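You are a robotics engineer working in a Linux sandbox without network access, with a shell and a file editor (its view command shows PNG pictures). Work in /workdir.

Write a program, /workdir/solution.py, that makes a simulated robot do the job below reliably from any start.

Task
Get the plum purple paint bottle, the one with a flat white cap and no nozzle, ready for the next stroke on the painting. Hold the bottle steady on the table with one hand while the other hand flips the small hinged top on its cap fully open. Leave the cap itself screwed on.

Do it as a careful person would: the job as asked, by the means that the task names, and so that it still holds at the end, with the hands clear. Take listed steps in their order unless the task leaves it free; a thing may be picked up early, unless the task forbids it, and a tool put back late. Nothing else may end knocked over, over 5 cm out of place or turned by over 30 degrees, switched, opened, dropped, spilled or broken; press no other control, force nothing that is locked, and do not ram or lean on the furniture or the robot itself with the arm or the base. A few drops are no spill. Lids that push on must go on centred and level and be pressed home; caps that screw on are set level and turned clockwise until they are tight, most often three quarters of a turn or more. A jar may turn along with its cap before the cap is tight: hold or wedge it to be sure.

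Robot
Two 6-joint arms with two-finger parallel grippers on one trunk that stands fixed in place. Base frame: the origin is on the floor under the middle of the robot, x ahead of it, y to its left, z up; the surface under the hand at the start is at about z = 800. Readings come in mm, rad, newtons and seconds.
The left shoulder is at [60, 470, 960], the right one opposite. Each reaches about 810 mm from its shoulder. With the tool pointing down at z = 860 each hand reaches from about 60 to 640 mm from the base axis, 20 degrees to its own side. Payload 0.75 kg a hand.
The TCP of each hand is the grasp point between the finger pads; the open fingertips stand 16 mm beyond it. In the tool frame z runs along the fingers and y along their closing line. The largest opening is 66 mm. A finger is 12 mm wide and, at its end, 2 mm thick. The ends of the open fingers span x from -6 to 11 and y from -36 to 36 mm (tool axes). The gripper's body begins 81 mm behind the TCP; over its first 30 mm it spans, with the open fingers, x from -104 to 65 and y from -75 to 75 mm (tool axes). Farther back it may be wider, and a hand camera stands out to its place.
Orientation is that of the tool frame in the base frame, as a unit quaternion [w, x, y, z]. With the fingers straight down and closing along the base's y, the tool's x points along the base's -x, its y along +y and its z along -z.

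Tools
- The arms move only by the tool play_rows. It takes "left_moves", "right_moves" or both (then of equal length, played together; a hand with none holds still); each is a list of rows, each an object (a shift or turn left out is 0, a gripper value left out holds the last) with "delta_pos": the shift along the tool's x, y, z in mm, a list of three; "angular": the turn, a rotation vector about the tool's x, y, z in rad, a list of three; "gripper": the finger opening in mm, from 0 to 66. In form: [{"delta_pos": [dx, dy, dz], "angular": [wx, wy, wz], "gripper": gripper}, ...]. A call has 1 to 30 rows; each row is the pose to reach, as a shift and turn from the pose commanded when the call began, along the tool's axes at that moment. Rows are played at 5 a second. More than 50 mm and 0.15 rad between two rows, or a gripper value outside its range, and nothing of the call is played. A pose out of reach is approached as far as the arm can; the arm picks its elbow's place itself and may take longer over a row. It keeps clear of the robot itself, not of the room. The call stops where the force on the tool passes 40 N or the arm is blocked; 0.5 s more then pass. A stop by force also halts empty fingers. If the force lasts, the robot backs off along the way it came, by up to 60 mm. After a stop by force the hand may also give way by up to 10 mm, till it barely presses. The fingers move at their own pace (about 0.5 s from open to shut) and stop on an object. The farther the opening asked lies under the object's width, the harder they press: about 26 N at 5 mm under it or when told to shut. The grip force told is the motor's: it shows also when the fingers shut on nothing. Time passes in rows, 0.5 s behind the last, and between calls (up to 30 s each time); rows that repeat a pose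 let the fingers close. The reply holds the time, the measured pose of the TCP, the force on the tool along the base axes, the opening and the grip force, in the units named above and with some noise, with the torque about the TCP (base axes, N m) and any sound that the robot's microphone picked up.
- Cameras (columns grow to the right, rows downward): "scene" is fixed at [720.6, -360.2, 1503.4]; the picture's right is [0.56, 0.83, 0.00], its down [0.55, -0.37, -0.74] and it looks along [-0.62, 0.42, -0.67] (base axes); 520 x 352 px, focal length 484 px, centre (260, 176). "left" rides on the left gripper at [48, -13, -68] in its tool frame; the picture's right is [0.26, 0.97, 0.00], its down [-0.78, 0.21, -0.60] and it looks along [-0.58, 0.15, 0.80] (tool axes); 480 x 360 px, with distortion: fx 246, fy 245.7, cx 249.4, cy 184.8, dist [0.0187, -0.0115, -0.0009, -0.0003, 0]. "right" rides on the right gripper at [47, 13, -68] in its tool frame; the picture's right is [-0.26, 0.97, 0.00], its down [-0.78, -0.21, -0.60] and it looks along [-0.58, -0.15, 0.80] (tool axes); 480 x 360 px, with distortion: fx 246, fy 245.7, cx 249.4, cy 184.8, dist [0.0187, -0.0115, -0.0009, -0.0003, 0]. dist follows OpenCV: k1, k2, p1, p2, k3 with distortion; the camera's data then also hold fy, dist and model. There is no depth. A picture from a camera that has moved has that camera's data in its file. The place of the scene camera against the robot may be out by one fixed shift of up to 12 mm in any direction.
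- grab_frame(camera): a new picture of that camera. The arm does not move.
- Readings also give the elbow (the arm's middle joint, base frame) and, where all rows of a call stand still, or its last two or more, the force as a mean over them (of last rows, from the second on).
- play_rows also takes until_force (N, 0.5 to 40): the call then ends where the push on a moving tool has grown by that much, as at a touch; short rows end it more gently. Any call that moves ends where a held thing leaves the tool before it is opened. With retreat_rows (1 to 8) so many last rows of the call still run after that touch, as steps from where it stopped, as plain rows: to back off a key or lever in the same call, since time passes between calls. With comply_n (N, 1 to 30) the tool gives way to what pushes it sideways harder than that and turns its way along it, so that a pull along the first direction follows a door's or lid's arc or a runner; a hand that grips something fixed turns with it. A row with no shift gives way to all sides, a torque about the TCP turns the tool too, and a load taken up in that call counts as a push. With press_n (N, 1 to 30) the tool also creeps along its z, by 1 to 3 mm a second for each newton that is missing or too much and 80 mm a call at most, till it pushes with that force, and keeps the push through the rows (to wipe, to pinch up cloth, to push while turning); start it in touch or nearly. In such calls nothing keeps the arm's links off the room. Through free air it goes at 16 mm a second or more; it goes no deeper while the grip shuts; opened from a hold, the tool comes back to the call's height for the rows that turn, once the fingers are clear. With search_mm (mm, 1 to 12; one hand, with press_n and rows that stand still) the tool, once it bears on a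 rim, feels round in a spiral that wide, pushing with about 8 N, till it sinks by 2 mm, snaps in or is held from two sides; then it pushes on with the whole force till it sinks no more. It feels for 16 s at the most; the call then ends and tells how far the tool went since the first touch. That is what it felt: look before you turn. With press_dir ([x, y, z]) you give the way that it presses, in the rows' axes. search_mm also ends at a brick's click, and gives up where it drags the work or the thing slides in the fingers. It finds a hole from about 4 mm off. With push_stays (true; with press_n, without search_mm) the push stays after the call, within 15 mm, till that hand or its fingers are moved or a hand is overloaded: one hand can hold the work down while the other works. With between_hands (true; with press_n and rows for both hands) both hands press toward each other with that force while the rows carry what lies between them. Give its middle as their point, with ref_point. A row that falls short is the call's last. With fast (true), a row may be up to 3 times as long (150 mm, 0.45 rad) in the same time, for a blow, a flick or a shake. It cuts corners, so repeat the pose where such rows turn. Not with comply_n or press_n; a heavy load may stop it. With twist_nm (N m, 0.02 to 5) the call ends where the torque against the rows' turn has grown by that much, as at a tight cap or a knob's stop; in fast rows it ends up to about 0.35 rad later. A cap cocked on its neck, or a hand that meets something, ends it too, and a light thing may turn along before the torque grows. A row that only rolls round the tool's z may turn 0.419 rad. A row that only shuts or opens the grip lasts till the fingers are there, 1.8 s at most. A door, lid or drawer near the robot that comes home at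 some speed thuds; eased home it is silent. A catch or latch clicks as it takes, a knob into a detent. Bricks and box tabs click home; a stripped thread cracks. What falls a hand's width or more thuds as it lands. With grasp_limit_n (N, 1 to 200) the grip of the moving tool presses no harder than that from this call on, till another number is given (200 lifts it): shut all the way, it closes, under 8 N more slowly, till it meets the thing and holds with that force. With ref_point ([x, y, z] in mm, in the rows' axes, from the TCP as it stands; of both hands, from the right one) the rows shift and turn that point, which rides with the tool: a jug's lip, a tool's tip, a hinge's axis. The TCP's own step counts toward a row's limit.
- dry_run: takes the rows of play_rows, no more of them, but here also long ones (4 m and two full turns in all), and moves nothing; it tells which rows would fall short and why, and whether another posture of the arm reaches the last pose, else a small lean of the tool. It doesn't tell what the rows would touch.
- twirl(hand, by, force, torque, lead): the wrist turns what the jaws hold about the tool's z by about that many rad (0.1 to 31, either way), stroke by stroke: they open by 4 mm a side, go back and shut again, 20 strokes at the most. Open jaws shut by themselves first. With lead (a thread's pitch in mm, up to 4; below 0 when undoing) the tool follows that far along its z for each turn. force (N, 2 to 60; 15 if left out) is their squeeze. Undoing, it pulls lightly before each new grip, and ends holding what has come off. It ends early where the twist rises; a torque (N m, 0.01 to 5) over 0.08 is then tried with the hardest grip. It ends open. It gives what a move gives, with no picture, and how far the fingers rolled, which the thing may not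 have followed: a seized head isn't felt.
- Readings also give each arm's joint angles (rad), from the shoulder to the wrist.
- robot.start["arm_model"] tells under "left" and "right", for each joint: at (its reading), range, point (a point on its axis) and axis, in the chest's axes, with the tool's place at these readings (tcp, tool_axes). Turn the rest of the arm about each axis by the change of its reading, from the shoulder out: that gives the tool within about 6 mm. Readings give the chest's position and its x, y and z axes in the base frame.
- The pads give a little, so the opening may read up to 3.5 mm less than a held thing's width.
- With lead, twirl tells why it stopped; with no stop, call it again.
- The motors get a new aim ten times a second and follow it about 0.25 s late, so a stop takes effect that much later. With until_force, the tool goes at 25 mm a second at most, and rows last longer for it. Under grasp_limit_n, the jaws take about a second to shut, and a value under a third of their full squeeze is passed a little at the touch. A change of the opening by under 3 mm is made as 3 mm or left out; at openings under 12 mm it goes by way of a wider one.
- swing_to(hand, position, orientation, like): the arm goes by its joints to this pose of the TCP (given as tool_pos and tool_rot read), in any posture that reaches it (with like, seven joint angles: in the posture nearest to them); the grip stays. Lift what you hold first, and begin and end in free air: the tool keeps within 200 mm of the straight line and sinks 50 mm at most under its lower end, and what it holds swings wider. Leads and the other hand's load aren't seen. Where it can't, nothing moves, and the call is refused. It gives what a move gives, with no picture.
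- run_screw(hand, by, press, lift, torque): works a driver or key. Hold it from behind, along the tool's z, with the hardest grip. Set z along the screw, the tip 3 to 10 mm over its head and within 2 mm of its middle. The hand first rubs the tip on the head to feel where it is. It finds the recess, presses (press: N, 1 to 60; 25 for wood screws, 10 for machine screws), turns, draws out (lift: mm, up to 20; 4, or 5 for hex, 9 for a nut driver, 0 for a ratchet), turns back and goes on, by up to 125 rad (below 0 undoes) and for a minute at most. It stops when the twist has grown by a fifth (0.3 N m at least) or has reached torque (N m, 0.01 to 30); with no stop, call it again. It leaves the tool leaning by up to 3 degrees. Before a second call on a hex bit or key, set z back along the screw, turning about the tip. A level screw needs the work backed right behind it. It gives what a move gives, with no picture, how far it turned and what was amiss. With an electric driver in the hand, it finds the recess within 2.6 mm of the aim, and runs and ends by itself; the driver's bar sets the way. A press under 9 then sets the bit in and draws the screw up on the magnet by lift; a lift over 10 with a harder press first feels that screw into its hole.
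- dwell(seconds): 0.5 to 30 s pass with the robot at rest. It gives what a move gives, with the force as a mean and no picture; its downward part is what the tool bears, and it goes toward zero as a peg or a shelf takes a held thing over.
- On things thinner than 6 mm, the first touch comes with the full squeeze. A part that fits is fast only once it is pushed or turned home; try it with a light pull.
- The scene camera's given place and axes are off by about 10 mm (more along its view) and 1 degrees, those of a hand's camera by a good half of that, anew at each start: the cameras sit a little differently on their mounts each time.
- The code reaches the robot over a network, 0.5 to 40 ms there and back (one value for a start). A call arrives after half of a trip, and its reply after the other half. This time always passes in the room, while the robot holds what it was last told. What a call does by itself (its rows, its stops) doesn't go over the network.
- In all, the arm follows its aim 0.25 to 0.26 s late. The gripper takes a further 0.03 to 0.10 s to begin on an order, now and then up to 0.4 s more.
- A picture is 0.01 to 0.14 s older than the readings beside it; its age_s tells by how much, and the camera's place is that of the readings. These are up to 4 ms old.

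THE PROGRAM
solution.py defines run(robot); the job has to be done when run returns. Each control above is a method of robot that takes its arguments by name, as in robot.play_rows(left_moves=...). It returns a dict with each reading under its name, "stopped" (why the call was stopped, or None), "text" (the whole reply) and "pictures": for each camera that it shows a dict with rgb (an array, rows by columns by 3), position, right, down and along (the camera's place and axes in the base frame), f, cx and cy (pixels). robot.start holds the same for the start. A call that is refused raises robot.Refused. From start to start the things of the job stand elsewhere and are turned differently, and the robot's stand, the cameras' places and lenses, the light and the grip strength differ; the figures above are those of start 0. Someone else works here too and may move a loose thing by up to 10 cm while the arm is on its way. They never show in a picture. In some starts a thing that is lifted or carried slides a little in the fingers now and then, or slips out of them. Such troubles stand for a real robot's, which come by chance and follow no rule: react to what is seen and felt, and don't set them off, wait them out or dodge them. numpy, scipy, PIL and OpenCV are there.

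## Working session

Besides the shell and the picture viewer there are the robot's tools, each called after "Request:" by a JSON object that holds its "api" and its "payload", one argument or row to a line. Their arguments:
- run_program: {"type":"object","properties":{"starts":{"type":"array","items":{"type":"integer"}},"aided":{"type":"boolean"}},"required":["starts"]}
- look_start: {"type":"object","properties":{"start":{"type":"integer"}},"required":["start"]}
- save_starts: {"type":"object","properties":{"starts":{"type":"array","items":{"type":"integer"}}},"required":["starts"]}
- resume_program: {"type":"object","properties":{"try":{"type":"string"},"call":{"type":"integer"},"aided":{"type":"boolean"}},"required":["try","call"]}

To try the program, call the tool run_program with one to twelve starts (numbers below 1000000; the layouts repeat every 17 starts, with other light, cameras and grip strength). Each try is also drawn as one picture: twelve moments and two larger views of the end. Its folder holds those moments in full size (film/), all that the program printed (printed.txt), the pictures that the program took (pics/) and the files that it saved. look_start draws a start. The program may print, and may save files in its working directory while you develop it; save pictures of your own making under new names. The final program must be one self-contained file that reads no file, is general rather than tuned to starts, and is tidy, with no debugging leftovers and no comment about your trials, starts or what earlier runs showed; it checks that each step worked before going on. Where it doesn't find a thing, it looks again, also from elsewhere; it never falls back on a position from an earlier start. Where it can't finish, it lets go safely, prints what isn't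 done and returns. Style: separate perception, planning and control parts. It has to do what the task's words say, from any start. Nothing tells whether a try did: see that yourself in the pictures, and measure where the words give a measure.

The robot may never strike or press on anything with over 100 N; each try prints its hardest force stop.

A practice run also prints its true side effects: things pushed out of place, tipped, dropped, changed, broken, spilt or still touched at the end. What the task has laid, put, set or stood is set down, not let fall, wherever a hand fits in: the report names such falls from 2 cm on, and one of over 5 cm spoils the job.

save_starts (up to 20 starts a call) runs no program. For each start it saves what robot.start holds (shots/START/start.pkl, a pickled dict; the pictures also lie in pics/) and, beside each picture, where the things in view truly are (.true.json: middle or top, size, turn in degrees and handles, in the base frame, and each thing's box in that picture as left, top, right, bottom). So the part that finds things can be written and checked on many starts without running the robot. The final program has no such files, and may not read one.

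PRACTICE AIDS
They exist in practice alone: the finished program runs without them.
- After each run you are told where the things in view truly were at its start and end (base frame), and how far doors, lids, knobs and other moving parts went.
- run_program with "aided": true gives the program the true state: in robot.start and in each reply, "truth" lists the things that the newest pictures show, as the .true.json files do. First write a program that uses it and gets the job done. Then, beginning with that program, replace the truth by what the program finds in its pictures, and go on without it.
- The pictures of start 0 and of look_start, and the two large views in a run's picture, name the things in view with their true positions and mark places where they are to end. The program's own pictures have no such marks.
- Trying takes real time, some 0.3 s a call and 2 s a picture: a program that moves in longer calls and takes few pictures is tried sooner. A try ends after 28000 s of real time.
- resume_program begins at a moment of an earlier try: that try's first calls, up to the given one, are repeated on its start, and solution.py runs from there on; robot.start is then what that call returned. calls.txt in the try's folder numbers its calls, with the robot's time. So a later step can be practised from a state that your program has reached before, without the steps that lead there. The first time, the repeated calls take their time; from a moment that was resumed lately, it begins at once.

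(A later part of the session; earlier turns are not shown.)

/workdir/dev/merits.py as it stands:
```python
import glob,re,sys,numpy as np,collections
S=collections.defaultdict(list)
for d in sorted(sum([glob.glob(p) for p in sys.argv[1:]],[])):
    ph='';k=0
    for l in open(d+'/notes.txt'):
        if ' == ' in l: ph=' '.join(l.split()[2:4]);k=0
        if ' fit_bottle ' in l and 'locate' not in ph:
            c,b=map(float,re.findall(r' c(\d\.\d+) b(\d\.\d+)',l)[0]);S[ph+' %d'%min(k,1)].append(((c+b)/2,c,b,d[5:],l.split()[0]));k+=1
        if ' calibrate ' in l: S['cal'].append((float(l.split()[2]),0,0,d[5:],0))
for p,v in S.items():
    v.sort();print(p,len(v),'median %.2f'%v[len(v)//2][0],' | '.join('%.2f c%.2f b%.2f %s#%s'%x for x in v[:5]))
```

Request:
{"api": "run_program", "payload": {
  "starts": [137,133,139,148,149,151,152,153,154,155,157,158]
}}

```text
start 137: the program ran to its end; ended at 82 s after 60 calls; force stops 0; side effects: none; picture: runs/017_start137/film.png
truly, at the start (base frame, mm): plum paint bottle middle [529.0, -114.0, 880.0], turned 122.0 degrees; plum flip top middle [529.0, -114.0, 967.0], turned to -0.0 degrees (shut 0.0, open 130.0); plum bottle cap middle [529.0, -114.0, 956.0], turned 122.0 degrees; sky blue cup lid middle [631.0, 284.0, 894.0], turned -90.0 degrees
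truly, at the end (base frame, mm): plum paint bottle middle [529.0, -114.0, 880.0], turned 121.0 degrees; plum flip top middle [506.0, -129.0, 975.0], turned to 130.0 degrees (shut 0.0, open 130.0); plum bottle cap middle [529.0, -114.0, 956.0], turned 121.0 degrees; sky blue cup lid middle [631.0, 284.0, 894.0], turned -90.0 degrees
truly, parts that move: plum flip top turns from 0 (shut) to 130 (open) degrees: -0 at the start, -0 to 130 on the way, 130 at the end
Done: the hinged top stands open at about 131 degrees.

start 133: the program ran to its end; ended at 77 s after 53 calls; force stops 0; side effects: none; picture: runs/017_start133/film.png
truly, at the start (base frame, mm): plum paint bottle middle [358.0, -127.0, 880.0], turned -95.0 degrees; plum flip top middle [358.0, -127.0, 967.0], turned to -0.0 degrees (shut 0.0, open 130.0); plum bottle cap middle [358.0, -127.0, 956.0], turned -95.0 degrees; sky blue cup lid middle [581.0, 334.0, 894.0], turned -90.0 degrees; aqua cup lid middle [623.0, 413.0, 886.0], turned 10.0 degrees; mint flip top middle [697.0, 426.0, 969.0], turned to -0.0 degrees (shut 0.0, open 130.0); sky blue paint cup middle [581.0, 334.0, 847.0], turned -90.0 degrees; mint bottle cap middle [697.0, 426.0, 957.0], turned -70.0 degrees
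truly, at the end (base frame, mm): plum paint bottle middle [359.0, -127.0, 880.0], turned -95.0 degrees; plum flip top middle [387.0, -130.0, 975.0], turned to 130.0 degrees (shut 0.0, open 130.0); plum bottle cap middle [359.0, -127.0, 956.0], turned -95.0 degrees; sky blue cup lid middle [581.0, 334.0, 894.0], turned -90.0 degrees; sky blue paint cup middle [581.0, 334.0, 847.0], turned -90.0 degrees
truly, parts that move: plum flip top turns from 0 (shut) to 130 (open) degrees: -0 at the start, -0 to 130 on the way, 130 at the end; mint flip top turns from 0 (shut) to 130 (open) degrees: -0 at the start, -0 to -0 on the way, -0 at the end
Done: the hinged top stands open at about 126 degrees.

start 139: the program ran to its end; ended at 73 s after 51 calls; force stops 0; side effects: none; picture: runs/017_start139/film.png
truly, at the start (base frame, mm): plum paint bottle middle [457.0, -113.0, 880.0], turned -77.0 degrees; plum flip top middle [457.0, -113.0, 967.0], turned to -0.0 degrees (shut 0.0, open 130.0); plum bottle cap middle [457.0, -113.0, 956.0], turned -77.0 degrees; sky blue cup lid middle [581.0, 384.0, 894.0], turned -90.0 degrees; aqua cup lid middle [623.0, 463.0, 886.0], turned 10.0 degrees; sky blue paint cup middle [581.0, 384.0, 847.0], turned -90.0 degrees; mint flip top middle [697.0, 476.0, 969.0], turned to -0.0 degrees (shut 0.0, open 130.0); mint bottle cap middle [697.0, 476.0, 957.0], turned -70.0 degrees; aqua paint cup middle [623.0, 463.0, 843.0], turned 10.0 degrees; viridian cup lid middle [669.0, 382.0, 898.0], turned -50.0 degrees
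truly, at the end (base frame, mm): plum paint bottle middle [458.0, -113.0, 880.0], turned -77.0 degrees; plum flip top middle [485.0, -107.0, 975.0], turned to 130.0 degrees (shut 0.0, open 130.0); plum bottle cap middle [458.0, -113.0, 956.0], turned -77.0 degrees; sky blue cup lid middle [581.0, 384.0, 894.0], turned -90.0 degrees
truly, parts that move: plum flip top turns from 0 (shut) to 130 (open) degrees: -0 at the start, -0 to 130 on the way, 130 at the end; mint flip top turns from 0 (shut) to 130 (open) degrees: -0 at the start, -0 to -0 on the way, -0 at the end
Done: the hinged top stands open at about 133 degrees.

start 148: the program ran to its end; ended at 79 s after 56 calls; force stops 0; side effects: none; picture: runs/017_start148/film.png
truly, at the start (base frame, mm): plum paint bottle middle [438.0, 38.0, 880.0], turned -122.0 degrees; plum flip top middle [438.0, 38.0, 967.0], turned to -0.0 degrees (shut 0.0, open 130.0); plum bottle cap middle [438.0, 38.0, 956.0], turned -122.0 degrees
truly, at the end (base frame, mm): plum paint bottle middle [439.0, 38.0, 880.0], turned -121.0 degrees; plum flip top middle [462.0, 24.0, 975.0], turned to 130.0 degrees (shut 0.0, open 130.0); plum bottle cap middle [439.0, 38.0, 956.0], turned -121.0 degrees
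truly, parts that move: plum flip top turns from 0 (shut) to 130 (open) degrees: -0 at the start, -0 to 130 on the way, 130 at the end
Done: the hinged top stands open at about 129 degrees.

start 149: the program ran to its end; ended at 88 s after 67 calls; force stops 0; side effects: none; picture: runs/017_start149/film.png
truly, at the start (base frame, mm): plum paint bottle middle [414.0, -93.0, 880.0], turned 118.0 degrees; plum flip top middle [414.0, -93.0, 967.0], turned to -0.0 degrees (shut 0.0, open 130.0); plum bottle cap middle [414.0, -93.0, 956.0], turned 118.0 degrees
truly, at the end (base frame, mm): plum paint bottle middle [414.0, -93.0, 880.0], turned 118.0 degrees; plum flip top middle [390.0, -106.0, 975.0], turned to 130.0 degrees (shut 0.0, open 130.0); plum bottle cap middle [414.0, -93.0, 956.0], turned 118.0 degrees; sky blue cup lid middle [631.0, 334.0, 894.0], turned -90.0 degrees
truly, parts that move: plum flip top turns from 0 (shut) to 130 (open) degrees: -0 at the start, -0 to 130 on the way, 130 at the end
Done: the hinged top stands open at about 130 degrees.

start 151: the program ran to its end; ended at 79 s after 57 calls; force stops 0; side effects: none; picture: runs/017_start151/film.png
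truly, at the start (base frame, mm): plum paint bottle middle [444.0, -74.0, 880.0], turned -86.0 degrees; plum flip top middle [444.0, -74.0, 967.0], turned to -0.0 degrees (shut 0.0, open 130.0); plum bottle cap middle [444.0, -74.0, 956.0], turned -86.0 degrees
truly, at the end (base frame, mm): plum paint bottle middle [446.0, -75.0, 880.0], turned -85.0 degrees; plum flip top middle [474.0, -72.0, 975.0], turned to 130.0 degrees (shut 0.0, open 130.0); plum bottle cap middle [446.0, -75.0, 956.0], turned -85.0 degrees
truly, parts that move: plum flip top turns from 0 (shut) to 130 (open) degrees: -0 at the start, -0 to 130 on the way, 130 at the end
Done: the hinged top stands open at about 130 degrees.

start 152: the program ran to its end; ended at 71 s after 49 calls; force stops 0; side effects: none; picture: runs/017_start152/film.png
truly, at the start (base frame, mm): plum paint bottle middle [428.0, -26.0, 880.0], turned -19.0 degrees; plum flip top middle [428.0, -26.0, 967.0], turned to -0.0 degrees (shut 0.0, open 130.0); plum bottle cap middle [428.0, -26.0, 956.0], turned -19.0 degrees
truly, at the end (base frame, mm): plum paint bottle middle [429.0, -27.0, 880.0], turned -20.0 degrees; plum flip top middle [438.0, -1.0, 975.0], turned to 130.0 degrees (shut 0.0, open 130.0); plum bottle cap middle [429.0, -27.0, 956.0], turned -20.0 degrees; sky blue cup lid middle [581.0, 384.0, 894.0], turned -90.0 degrees
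truly, parts that move: plum flip top turns from 0 (shut) to 130 (open) degrees: -0 at the start, -0 to 130 on the way, 130 at the end
Done: the hinged top stands open at about 129 degrees.

start 153: the program ran to its end; ended at 71 s after 50 calls; force stops 0; side effects: none; picture: runs/017_start153/film.png
truly, at the start (base frame, mm): plum paint bottle middle [435.0, -69.0, 880.0], turned -51.0 degrees; plum flip top middle [435.0, -69.0, 967.0], turned to -0.0 degrees (shut 0.0, open 130.0); plum bottle cap middle [435.0, -69.0, 956.0], turned -51.0 degrees
truly, at the end (base frame, mm): plum paint bottle middle [434.0, -70.0, 880.0], turned -51.0 degrees; plum flip top middle [456.0, -53.0, 975.0], turned to 130.0 degrees (shut 0.0, open 130.0); plum bottle cap middle [434.0, -70.0, 956.0], turned -51.0 degrees; sky blue cup lid middle [631.0, 284.0, 894.0], turned -90.0 degrees
truly, parts that move: plum flip top turns from 0 (shut) to 130 (open) degrees: -0 at the start, -0 to 130 on the way, 130 at the end
Done: the hinged top stands open at about 128 degrees.

start 154: the program ran to its end; ended at 80 s after 53 calls; force stops 0; side effects: none; picture: runs/017_start154/film.png
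truly, at the start (base frame, mm): plum paint bottle middle [529.0, -114.0, 880.0], turned 122.0 degrees; plum flip top middle [529.0, -114.0, 967.0], turned to -0.0 degrees (shut 0.0, open 130.0); plum bottle cap middle [529.0, -114.0, 956.0], turned 122.0 degrees
truly, at the end (base frame, mm): plum paint bottle middle [530.0, -114.0, 880.0], turned 122.0 degrees; plum flip top middle [507.0, -128.0, 975.0], turned to 130.0 degrees (shut 0.0, open 130.0); plum bottle cap middle [530.0, -114.0, 956.0], turned 122.0 degrees; sky blue cup lid middle [631.0, 284.0, 894.0], turned -90.0 degrees
truly, parts that move: plum flip top turns from 0 (shut) to 130 (open) degrees: -0 at the start, -0 to 130 on the way, 130 at the end
Done: the hinged top stands open at about 131 degrees.

start 155: the program ran to its end; ended at 83 s after 58 calls; force stops 0; side effects: none; picture: runs/017_start155/film.png
truly, at the start (base frame, mm): plum paint bottle middle [378.0, -60.0, 880.0], turned 100.0 degrees; plum flip top middle [378.0, -60.0, 967.0], turned to -0.0 degrees (shut 0.0, open 130.0); plum bottle cap middle [378.0, -60.0, 956.0], turned 100.0 degrees
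truly, at the end (base frame, mm): plum paint bottle middle [378.0, -61.0, 880.0], turned 100.0 degrees; plum flip top middle [351.0, -66.0, 975.0], turned to 130.0 degrees (shut 0.0, open 130.0); plum bottle cap middle [378.0, -61.0, 956.0], turned 100.0 degrees
truly, parts that move: plum flip top turns from 0 (shut) to 130 (open) degrees: -0 at the start, -0 to 130 on the way, 130 at the end
Done: the hinged top stands open at about 130 degrees.

start 157: the program ran to its end; ended at 79 s after 57 calls; force stops 0; side effects: none; picture: runs/017_start157/film.png
truly, at the start (base frame, mm): plum paint bottle middle [408.0, -25.0, 880.0], turned 82.0 degrees; plum flip top middle [408.0, -25.0, 967.0], turned to -0.0 degrees (shut 0.0, open 130.0); plum bottle cap middle [408.0, -25.0, 956.0], turned 82.0 degrees
truly, at the end (base frame, mm): plum paint bottle middle [411.0, -25.0, 880.0], turned 82.0 degrees; plum flip top middle [383.0, -21.0, 975.0], turned to 130.0 degrees (shut 0.0, open 130.0); plum bottle cap middle [411.0, -25.0, 956.0], turned 82.0 degrees
truly, parts that move: plum flip top turns from 0 (shut) to 130 (open) degrees: -0 at the start, -0 to 130 on the way, 130 at the end
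Done: the hinged top stands open at about 129 degrees.

start 158: the program ran to its end; ended at 81 s after 56 calls; force stops 0; side effects: none; picture: runs/017_start158/film.png
truly, at the start (base frame, mm): plum paint bottle middle [459.0, 74.0, 880.0], turned -23.0 degrees; plum flip top middle [459.0, 74.0, 967.0], turned to -0.0 degrees (shut 0.0, open 130.0); plum bottle cap middle [459.0, 74.0, 956.0], turned -23.0 degrees
truly, at the end (base frame, mm): plum paint bottle middle [460.0, 74.0, 880.0], turned -23.0 degrees; plum flip top middle [470.0, 99.0, 975.0], turned to 130.0 degrees (shut 0.0, open 130.0); plum bottle cap middle [460.0, 74.0, 956.0], turned -23.0 degrees
truly, parts that move: plum flip top turns from 0 (shut) to 130 (open) degrees: -0 at the start, -0 to 130 on the way, 130 at the end; teal nozzle tip turns from 0 (shut) to 130 (open) degrees: -0 at the start, -0 to -0 on the way, -0 at the end
Done: the hinged top stands open at about 127 degrees.
```

```bash
cd /workdir; python dev/sum.py 'runs/017*'; python dev/merits.py 'runs/017*'; grep -v "fit_bottle" runs/017_start149/notes.txt | cut -c1-170 | sed -n 1,75p
```

```text
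017_start133 r tabs 174/0.13 174/0.41 174/0.47 |L 14,-11 14,2 4,18 <53 .70> |S <120 .92> <125 .94> <133 .97> <126 .87>
017_start137 l tabs 30/0.17 |L 16,-10 14,6 4,18 <54 .79> |S <126 .00> <130 .00> <131 .81>
017_start139 r tabs -168/0.25 -166/0.24 -168/0.35 |L 15,-13 15,0 3,16 <42 .54> |S <116 .52> <126 .53> <133 .72>
017_start148 l tabs 146/0.19 148/0.52 148/0.52 |L 14,-12 14,1 3,17 <55 .72> |S <122 .96> <127 .99> <129 .75>
017_start149 l tabs 26/0.34 30/0.21 30/0.17 |L 15,-12 14,-0 11,7 4,16 <40 .87> |S <106 .49> <110 .68> <127 .83> <130 .89>
017_start151 r tabs -174/0.09 -176/0.21 -174/0.33 -172/0.35 |L 14,-10 13,3 2,19 <56 .84> |S <118 .92> <126 .99> <129 .99> <130 .95>
017_start152 r tabs -112/0.32 -110/0.49 -110/0.52 |L 14,-11 14,0 3,17 <54 .75> |S <122 .70> <128 .68> <129 .77>
017_start153 r tabs -142/0.33 -142/0.44 -142/0.62 |L 15,-10 14,3 2,20 <46 .85> |S <126 .97> <128 .90>
017_start154 l tabs 30/0.25 |L 16,-10 15,9 6,19 <51 .85> |S <122 .82> <128 .98> <131 .95>
017_start155 l tabs 12/0.23 6/0.44 8/0.47 |L 16,-15 15,-4 11,5 2,12 <49 .95> |S <117 .95> <129 .92> <130 .85>
017_start157 r tabs -6/0.31 -6/0.43 -8/0.45 |L 16,-14 16,-1 14,4 9,15 <42 .95> |S <122 .81> <127 .90> <129 .78>
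017_start158 r tabs -112/0.12 -112/0.41 -116/0.18 -114/0.26 |L 15,-12 15,-3 12,6 2,18 <54 .68> |S <118 .82> <127 .87> <127 .83>
cal 24 median 0.95 0.83 c0.00 b0.00 017_start154#0 | 0.84 c0.00 b0.00 017_start137#0 | 0.84 c0.00 b0.00 017_start157#0 | 0.89 c0.00 b0.00 017_start133#0 | 0.91 c0.00 b0.00 017_start151#0
Job survey 0 12 median 0.96 0.91 c0.82 b1.00 017_start157#7 | 0.92 c0.92 b0.92 017_start155#7 | 0.94 c0.91 b0.96 017_start137#7 | 0.94 c0.88 b1.00 017_start149#7 | 0.95 c0.89 b1.00 017_start153#7
Job watch 0 24 median 0.93 0.69 c0.64 b0.73 017_start137#14 | 0.75 c0.82 b0.69 017_start137#29 | 0.77 c0.81 b0.73 017_start152#21 | 0.83 c0.78 b0.88 017_start154#12 | 0.83 c0.81 b0.86 017_start148#28
Holder come_near 0 12 median 0.85 0.78 c0.73 b0.83 017_start154#14 | 0.79 c0.84 b0.75 017_start158#14 | 0.80 c0.81 b0.78 017_start152#12 | 0.81 c0.80 b0.82 017_start149#14 | 0.83 c0.85 b0.81 017_start155#14
Holder come_near 1 12 median 0.87 0.81 c0.95 b0.68 017_start148#14 | 0.82 c0.92 b0.72 017_start154#16 | 0.83 c0.96 b0.71 017_start158#16 | 0.85 c0.92 b0.78 017_start151#16 | 0.85 c0.84 b0.87 017_start157#14
Holder take_hold 0 12 median 0.89 0.82 c0.90 b0.74 017_start151#18 | 0.82 c0.80 b0.85 017_start157#17 | 0.83 c0.86 b0.81 017_start148#16 | 0.85 c0.94 b0.77 017_start154#18 | 0.87 c0.92 b0.82 017_start155#18
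Holder take_hold 1 20 median 0.86 0.51 c0.16 b0.85 017_start154#20 | 0.57 c0.16 b0.98 017_start133#18 | 0.59 c0.20 b0.98 017_start152#18 | 0.75 c0.59 b0.91 017_start158#20 | 0.77 c0.69 b0.86 017_start151#20
Flipper come_near 0 12 median 0.73 0.60 c0.56 b0.64 017_start139#26 | 0.66 c0.79 b0.53 017_start148#31 | 0.69 c0.71 b0.66 017_start151#28 | 0.71 c0.75 b0.66 017_start158#30 | 0.72 c0.82 b0.62 017_start152#24
Flipper lift_tab 0 12 median 0.71 0.53 c0.56 b0.50 017_start139#28 | 0.62 c0.79 b0.45 017_start133#28 | 0.62 c0.71 b0.54 017_start149#38 | 0.62 c0.81 b0.44 017_start148#33 | 0.68 c0.75 b0.60 017_start157#31
Flipper lift_tab 1 12 median 0.68 0.53 c0.66 b0.39 017_start151#33 | 0.53 c0.69 b0.37 017_start149#42 | 0.54 c0.64 b0.43 017_start139#30 | 0.64 c0.83 b0.44 017_start148#35 | 0.67 c0.69 b0.64 017_start157#34
Job survey 1 3 median 0.95 0.93 c0.86 b1.00 017_start137#9 | 0.95 c0.89 b1.00 017_start151#9 | 0.95 c0.89 b1.00 017_start158#9
0 == Job locate t 0.00
1 swing l [ 250.5  239.  1119.5] err [-1.1 -0.2 -0.5] F (7.10 -8.90 9.50) gap 66.00 0.10 lag [ -6 -23   0   2   1  -3  -6] 0.0s
2 swing r [ 251.4 -238.8 1118.5] err [-0.2  0.2 -1.5] F (9.60 9.20 9.30) gap 66.00 0.00 lag [  2 -28   0   4  -2  -6  -6] 0.0s
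4 calibrate 0.93 [-14.7  -0.2  11.4] 2.5s
5 calibrate 0.98 [ 7.8 -0.5 -7.8] 2.4s
5 search [414.2 -93.6 970. ] 9.9s
5 == Job survey t 3.10
6 swing r [ 421.5  -86.6 1035.9] err [ 0.1 -0.5 -0.8] F (-11.80 -12.10 -3.40) gap 66.00 0.20 lag [ -1  -4   0 -13  -5 -11  12] 0.0s
7 find_tab (26.00 0.34) 0.0s
7 from_above (B([414.9 -99.1 969.3] ax[ 0.5 -0.4] tab 26 lid 0 c0.00 b0.00 l0.00) [ 423.6  -96.7 1129.9]) 0.6s
7 plan_job (left -103.06 86.25) 0.1s
7 == Job hold t 16.00
8 swing r [ 410.2 -100.  1115.3] err [ 0.6 -0.9  1.5] F (8.30 6.50 -0.70) gap 66.00 0.00 lag [  2 -37   0  -7  -1   1  -3] 0.0s
9 swing r [ 391.2 -269.4 1065.1] err [ 0.4 -0.3 -6.3] F (17.40 1.70 -1.50) gap 66.00 0.10 lag [ -2 -34   0   0   6   2  -1] 0.0s
10 swing r [ 402.4 -268.7 1017.3] err [-1.3  0.1 -2.7] F (-11.30 0.30 1.40) gap 66.00 0.10 lag [-1 -2  0 -7  7 -2 -1] 0.0s
11 swing l [ 420.9 -110.7 1063.4] err [-0.8 -1.  -0.3] F (-12.40 18.70 -5.90) gap 66.00 0.00 lag [  3 -11   0  -8  -5 -11   7] 0.0s
11 == Job watch t 26.00
12 find_tab (30.00 0.21) 0.0s
12 from_above (B([412.2 -87.7 972. ] ax[4.  1.6] tab 30 lid 0 c0.00 b0.00 l0.00) [ 430.   -79.3 1126.3]) 0.7s
12 == Holder come_near t 
13 follow r [ 405.7 -229.8  892.6] err [-0.7 -1.  -2.4] F (-12.80 -3.50 5.90) gap 66.00 0.20 lag [  5  -1   0 -15  10   0  -5] 0.0s
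15 follow r [ 430.8 -164.4  910.1] err [ 0.5 -0.5 -1.1] F (-12.20 -6.00 5.00) gap 66.00 0.10 lag [  6  -8   0 -12   7  -8   3] 0.0s
16 == Holder take_hold t 
17 follow r [ 428.  -128.4  908.6] err [-1.4  0.4  1.3] F (-13.80 -7.30 4.80) gap 66.00 0.00 lag [  3  -1   0 -18   6  -6   3] 0.0s
18 follow r [ 431.  -128.2  908. ] err [1.6 0.6 0.7] F (-13.00 -5.30 5.00) gap 66.00 0.00 lag [ -4  -3   0 -11   7   0  -3] 0.0s
19 follow r [ 430.9 -129.   906.9] err [ 1.5 -0.2 -0.4] F (-0.50 2.10 5.60) gap 66.00 0.10 lag [-1 -8  0  7  3  0  4] 0.0s
21 follow r [429.7 -98.6 906.6] err [-0.1  0.5 -0.7] F (-13.40 -8.00 5.00) gap 66.00 0.00 lag [  3  -5   0 -11   9  -4   3] 0.0s
23 follow r [429.6 -98.7 904.9] err [ 1.  -0.1 -2.4] F (15.00 5.40 -8.30) gap 66.00 0.10 lag [  3 -43   0   6   8   4  -1] 0.0s
25 follow r [429.1 -99.7 905.5] err [ 0.6 -0.7 -1.8] F (9.00 6.10 -7.60) gap 66.00 0.10 lag [ -2 -45   0   5   8   7  -8] 0.0s
27 grip r [428.8 -99.9 905.9] err None F (6.20 3.70 -3.10) gap 53.20 19.80 lag [ -1 -44   0   4   8   5  -7] 0.0s
28 bear_down r [429.1 -99.7 905.8] err None F (2.60 0.90 8.40) gap 53.20 19.40 lag [ 0 -3  0  2  2 -1 -9] 0.0s
28 == Job watch t 41.80
29 find_tab (30.00 0.17) 0.0s
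29 from_above (B([411.9 -86.5 971.3] ax[3.7 1.6] tab 30 lid 0 c0.00 b0.00 l0.00) [ 428.9  -78.3 1125.4]) 0.7s
29 == Job flip t 41.80
29 plan_job (left -102.70 86.25) 0.0s
30 swing l [ 408.4  -91.2 1167.4] err [-0.1  1.6  3.5] F (5.20 -6.20 -1.50) gap 66.00 0.10 lag [  1 -44   0  -9   4  -2  -4] 0.0s
31 swing l [ 436.8   -6.7 1139.4] err [-0.4  0.9  0. ] F (1.50 -2.70 2.30) gap 66.00 0.00 lag [ -2 -17   0   3  16   0 -11] 0.0s
32 swing l [ 453.6  -19.3 1047.4] err [-0.3 -0.2 -3.1] F (-14.70 10.20 -0.40) gap 66.00 0.10 lag [ 0 -9  0 -6  7 -4 -1] 0.0s
32 == Flipper come_near t 
33 follow l [ 450.7  -20.2 1004.5] err [-0.2  0.2 -1.1] F (6.00 -2.30 4.60) gap 66.00 0.10 lag [ 3 -5  0  1  9 -5 -7] 0.0s
34 == Flipper lift_tab t 
35 follow l [ 459.1  -56.6 1009. ] err [-0.1  0.4 -3.6] F (-8.40 7.90 0.80) gap 66.00 0.00 lag [  3  -7   0 -22   1  -4   5] 0.0s
36 follow l [ 458.1  -57.  1016.9] err [-1.1  0.   4.3] F (24.30 -16.40 -2.20) gap 66.00 0.10 lag [  1 -39   0 -24   2  -2   6] 0.0s
37 follow l [ 457.8  -57.6 1014.4] err [-1.4 -0.6  1.8] F (-16.00 11.20 -0.50) gap 66.00 0.10 lag [ -6   4   0 -31   0  10   7] 0.0s
39 follow l [ 452.2  -72.9 1010.4] err [-0.5 -2.4 -0.3] F (-21.30 19.00 -0.60) gap 66.00 0.00 lag [ -2  -7   0 -12   9  -2  -9] 0.0s
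40 follow l [ 455.3  -70.7 1008.7] err [ 2.6 -0.2 -2. ] F (21.10 -17.20 -2.50) gap 66.00 0.10 lag [ -4 -52   0   9  12   0  -8] 0.0s
41 follow l [ 453.8  -70.7 1008.1] err [ 1.1 -0.2 -2.6] F (25.30 -21.50 -2.80) gap 66.00 0.00 lag [  1 -56   0  13  14   6 -10] 0.0s
43 follow l [ 446.   -73.5 1010. ] err [ 1.   0.9 -1.5] F (25.50 -19.30 -2.00) gap 66.00 0.10 lag [  5 -57   0   8   6  -5   4] 0.0s
43 push (14.00 -11.00 0.00) nail [ 15.4   0.3 -12.4] 0.0s
44 follow l [ 445.   -73.6 1022.3] err [-0.6  0.3 -1.2] F (-2.70 1.10 -9.40) gap 66.00 0.00 lag [  2 -53   0 -22  -4   5  14] 0.0s
44 push (14.00 1.00 0.00) nail [13.9  0.4 -0.2] 0.0s
45 follow l [ 443.8  -75.2 1029.4] err [ 0.1 -0.3  0.8] F (-1.60 3.40 -9.00) gap 66.00 0.10 lag [  2 -56   0 -10   0  -6  -1] 0.0s
45 push (11.50 6.00 0.00) nail [11.4 -0.4  6.8] 0.0s
46 follow l [ 437.5  -77.  1039. ] err [ 0.6  1.7 -0.2] F (25.10 -18.80 0.00) gap 66.00 0.00 lag [  6 -53   0   6  -2  -9  10] 0.0s
46 push (3.00 16.00 0.00) nail [ 4.5  1.  15.9] 0.0s
47 follow l [ 449.8  -70.8 1026.9] err [-0.5  0.3 -4.2] F (-3.90 2.00 2.90) gap 66.00 0.00 lag [ -3 -13   0   5   7   3  -4] 0.0s
47 == Flipper measure_lid t 
48 fit_lid B([424.  -86.8 987.4] ax[3.5 2.5] tab 28 lid 40 c0.75 b0.41 l0.87) 0.7s
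48 == Flipper swing_lid t 
49 follow l [ 448.7  -71.1 1027.1] err [-0.4  0.  -3. ] F (20.90 -15.90 -2.00) gap 66.00 0.00 lag [  3 -61   0  12   9  -9  -8] 0.0s
50 follow l [ 448.6  -71.8 1030.6] err [-0.5 -0.7  0.5] F (19.90 -15.20 -1.60) gap 66.00 0.00 lag [  0 -55   0   7   9  -2  -7] 0.0s
51 follow l [ 430.   -81.6 1033. ] err [-0.   0.5  1.2] F (23.70 -19.20 -0.70) gap 66.00 0.00 lag [  3 -53   0   7  14  -5  -9] 0.0s
51 push (-3.00 8.31 0.00) nail [-2.9  0.4  9.6] 0.0s
52 follow l [ 411.   -91.3 1037. ] err [-1.1  1.1 -0. ] F (22.10 -19.40 0.00) gap 66.00 0.10 lag [  2 -47   0  -4  14  -3   0] 0.0s
52 push (-24.00 12.00 0.00) nail [-24.4   1.6  12. ] 0.0s
53 fit_lid B([424.4 -82.7 992.9] ax[5.8 2. ] tab 26 lid 106 c0.49 b0.20 l0.49) 1.2s
54 follow l [ 408.2  -93.6 1038.6] err [-1.3  0.3  1.4] F (-12.20 13.50 -1.00) gap 66.00 0.10 lag [  2  -2   0 -24   4  -6  -1] 0.0s
54 push (-27.00 12.00 0.00) nail [-28.4   0.9  13.3] 0.0s
55 fit_lid B([419.9 -87.5 984.4] ax[-3.2  6. ] tab 34 lid 110 c0.68 b0.12 l0.68) 0.9s
56 follow l [ 406.3  -95.8 1037.4] err [-0.6 -0.4 -0.1] F (-17.00 17.80 0.00) gap 66.00 0.10 lag [  2  -5   0 -22  -2  -8   0] 0.0s
56 push (-30.00 12.00 0.00) nail [-31.   -0.   11.9] 0.0s
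57 fit_lid B([423.3 -87.  984.4] ax[3.6 2.8] tab 29 lid 127 c0.83 b0.08 l0.83) 0.9s
58 follow l [ 405.6  -95.8 1036. ] err [ 1.2  1.  -1.7] F (21.80 -19.40 -1.10) gap 66.00 0.00 lag [  4 -49   0  -5   0   0   8] 0.0s
58 push (-33.00 12.00 0.00) nail [-31.2   0.3  10.4] 0.0s
```

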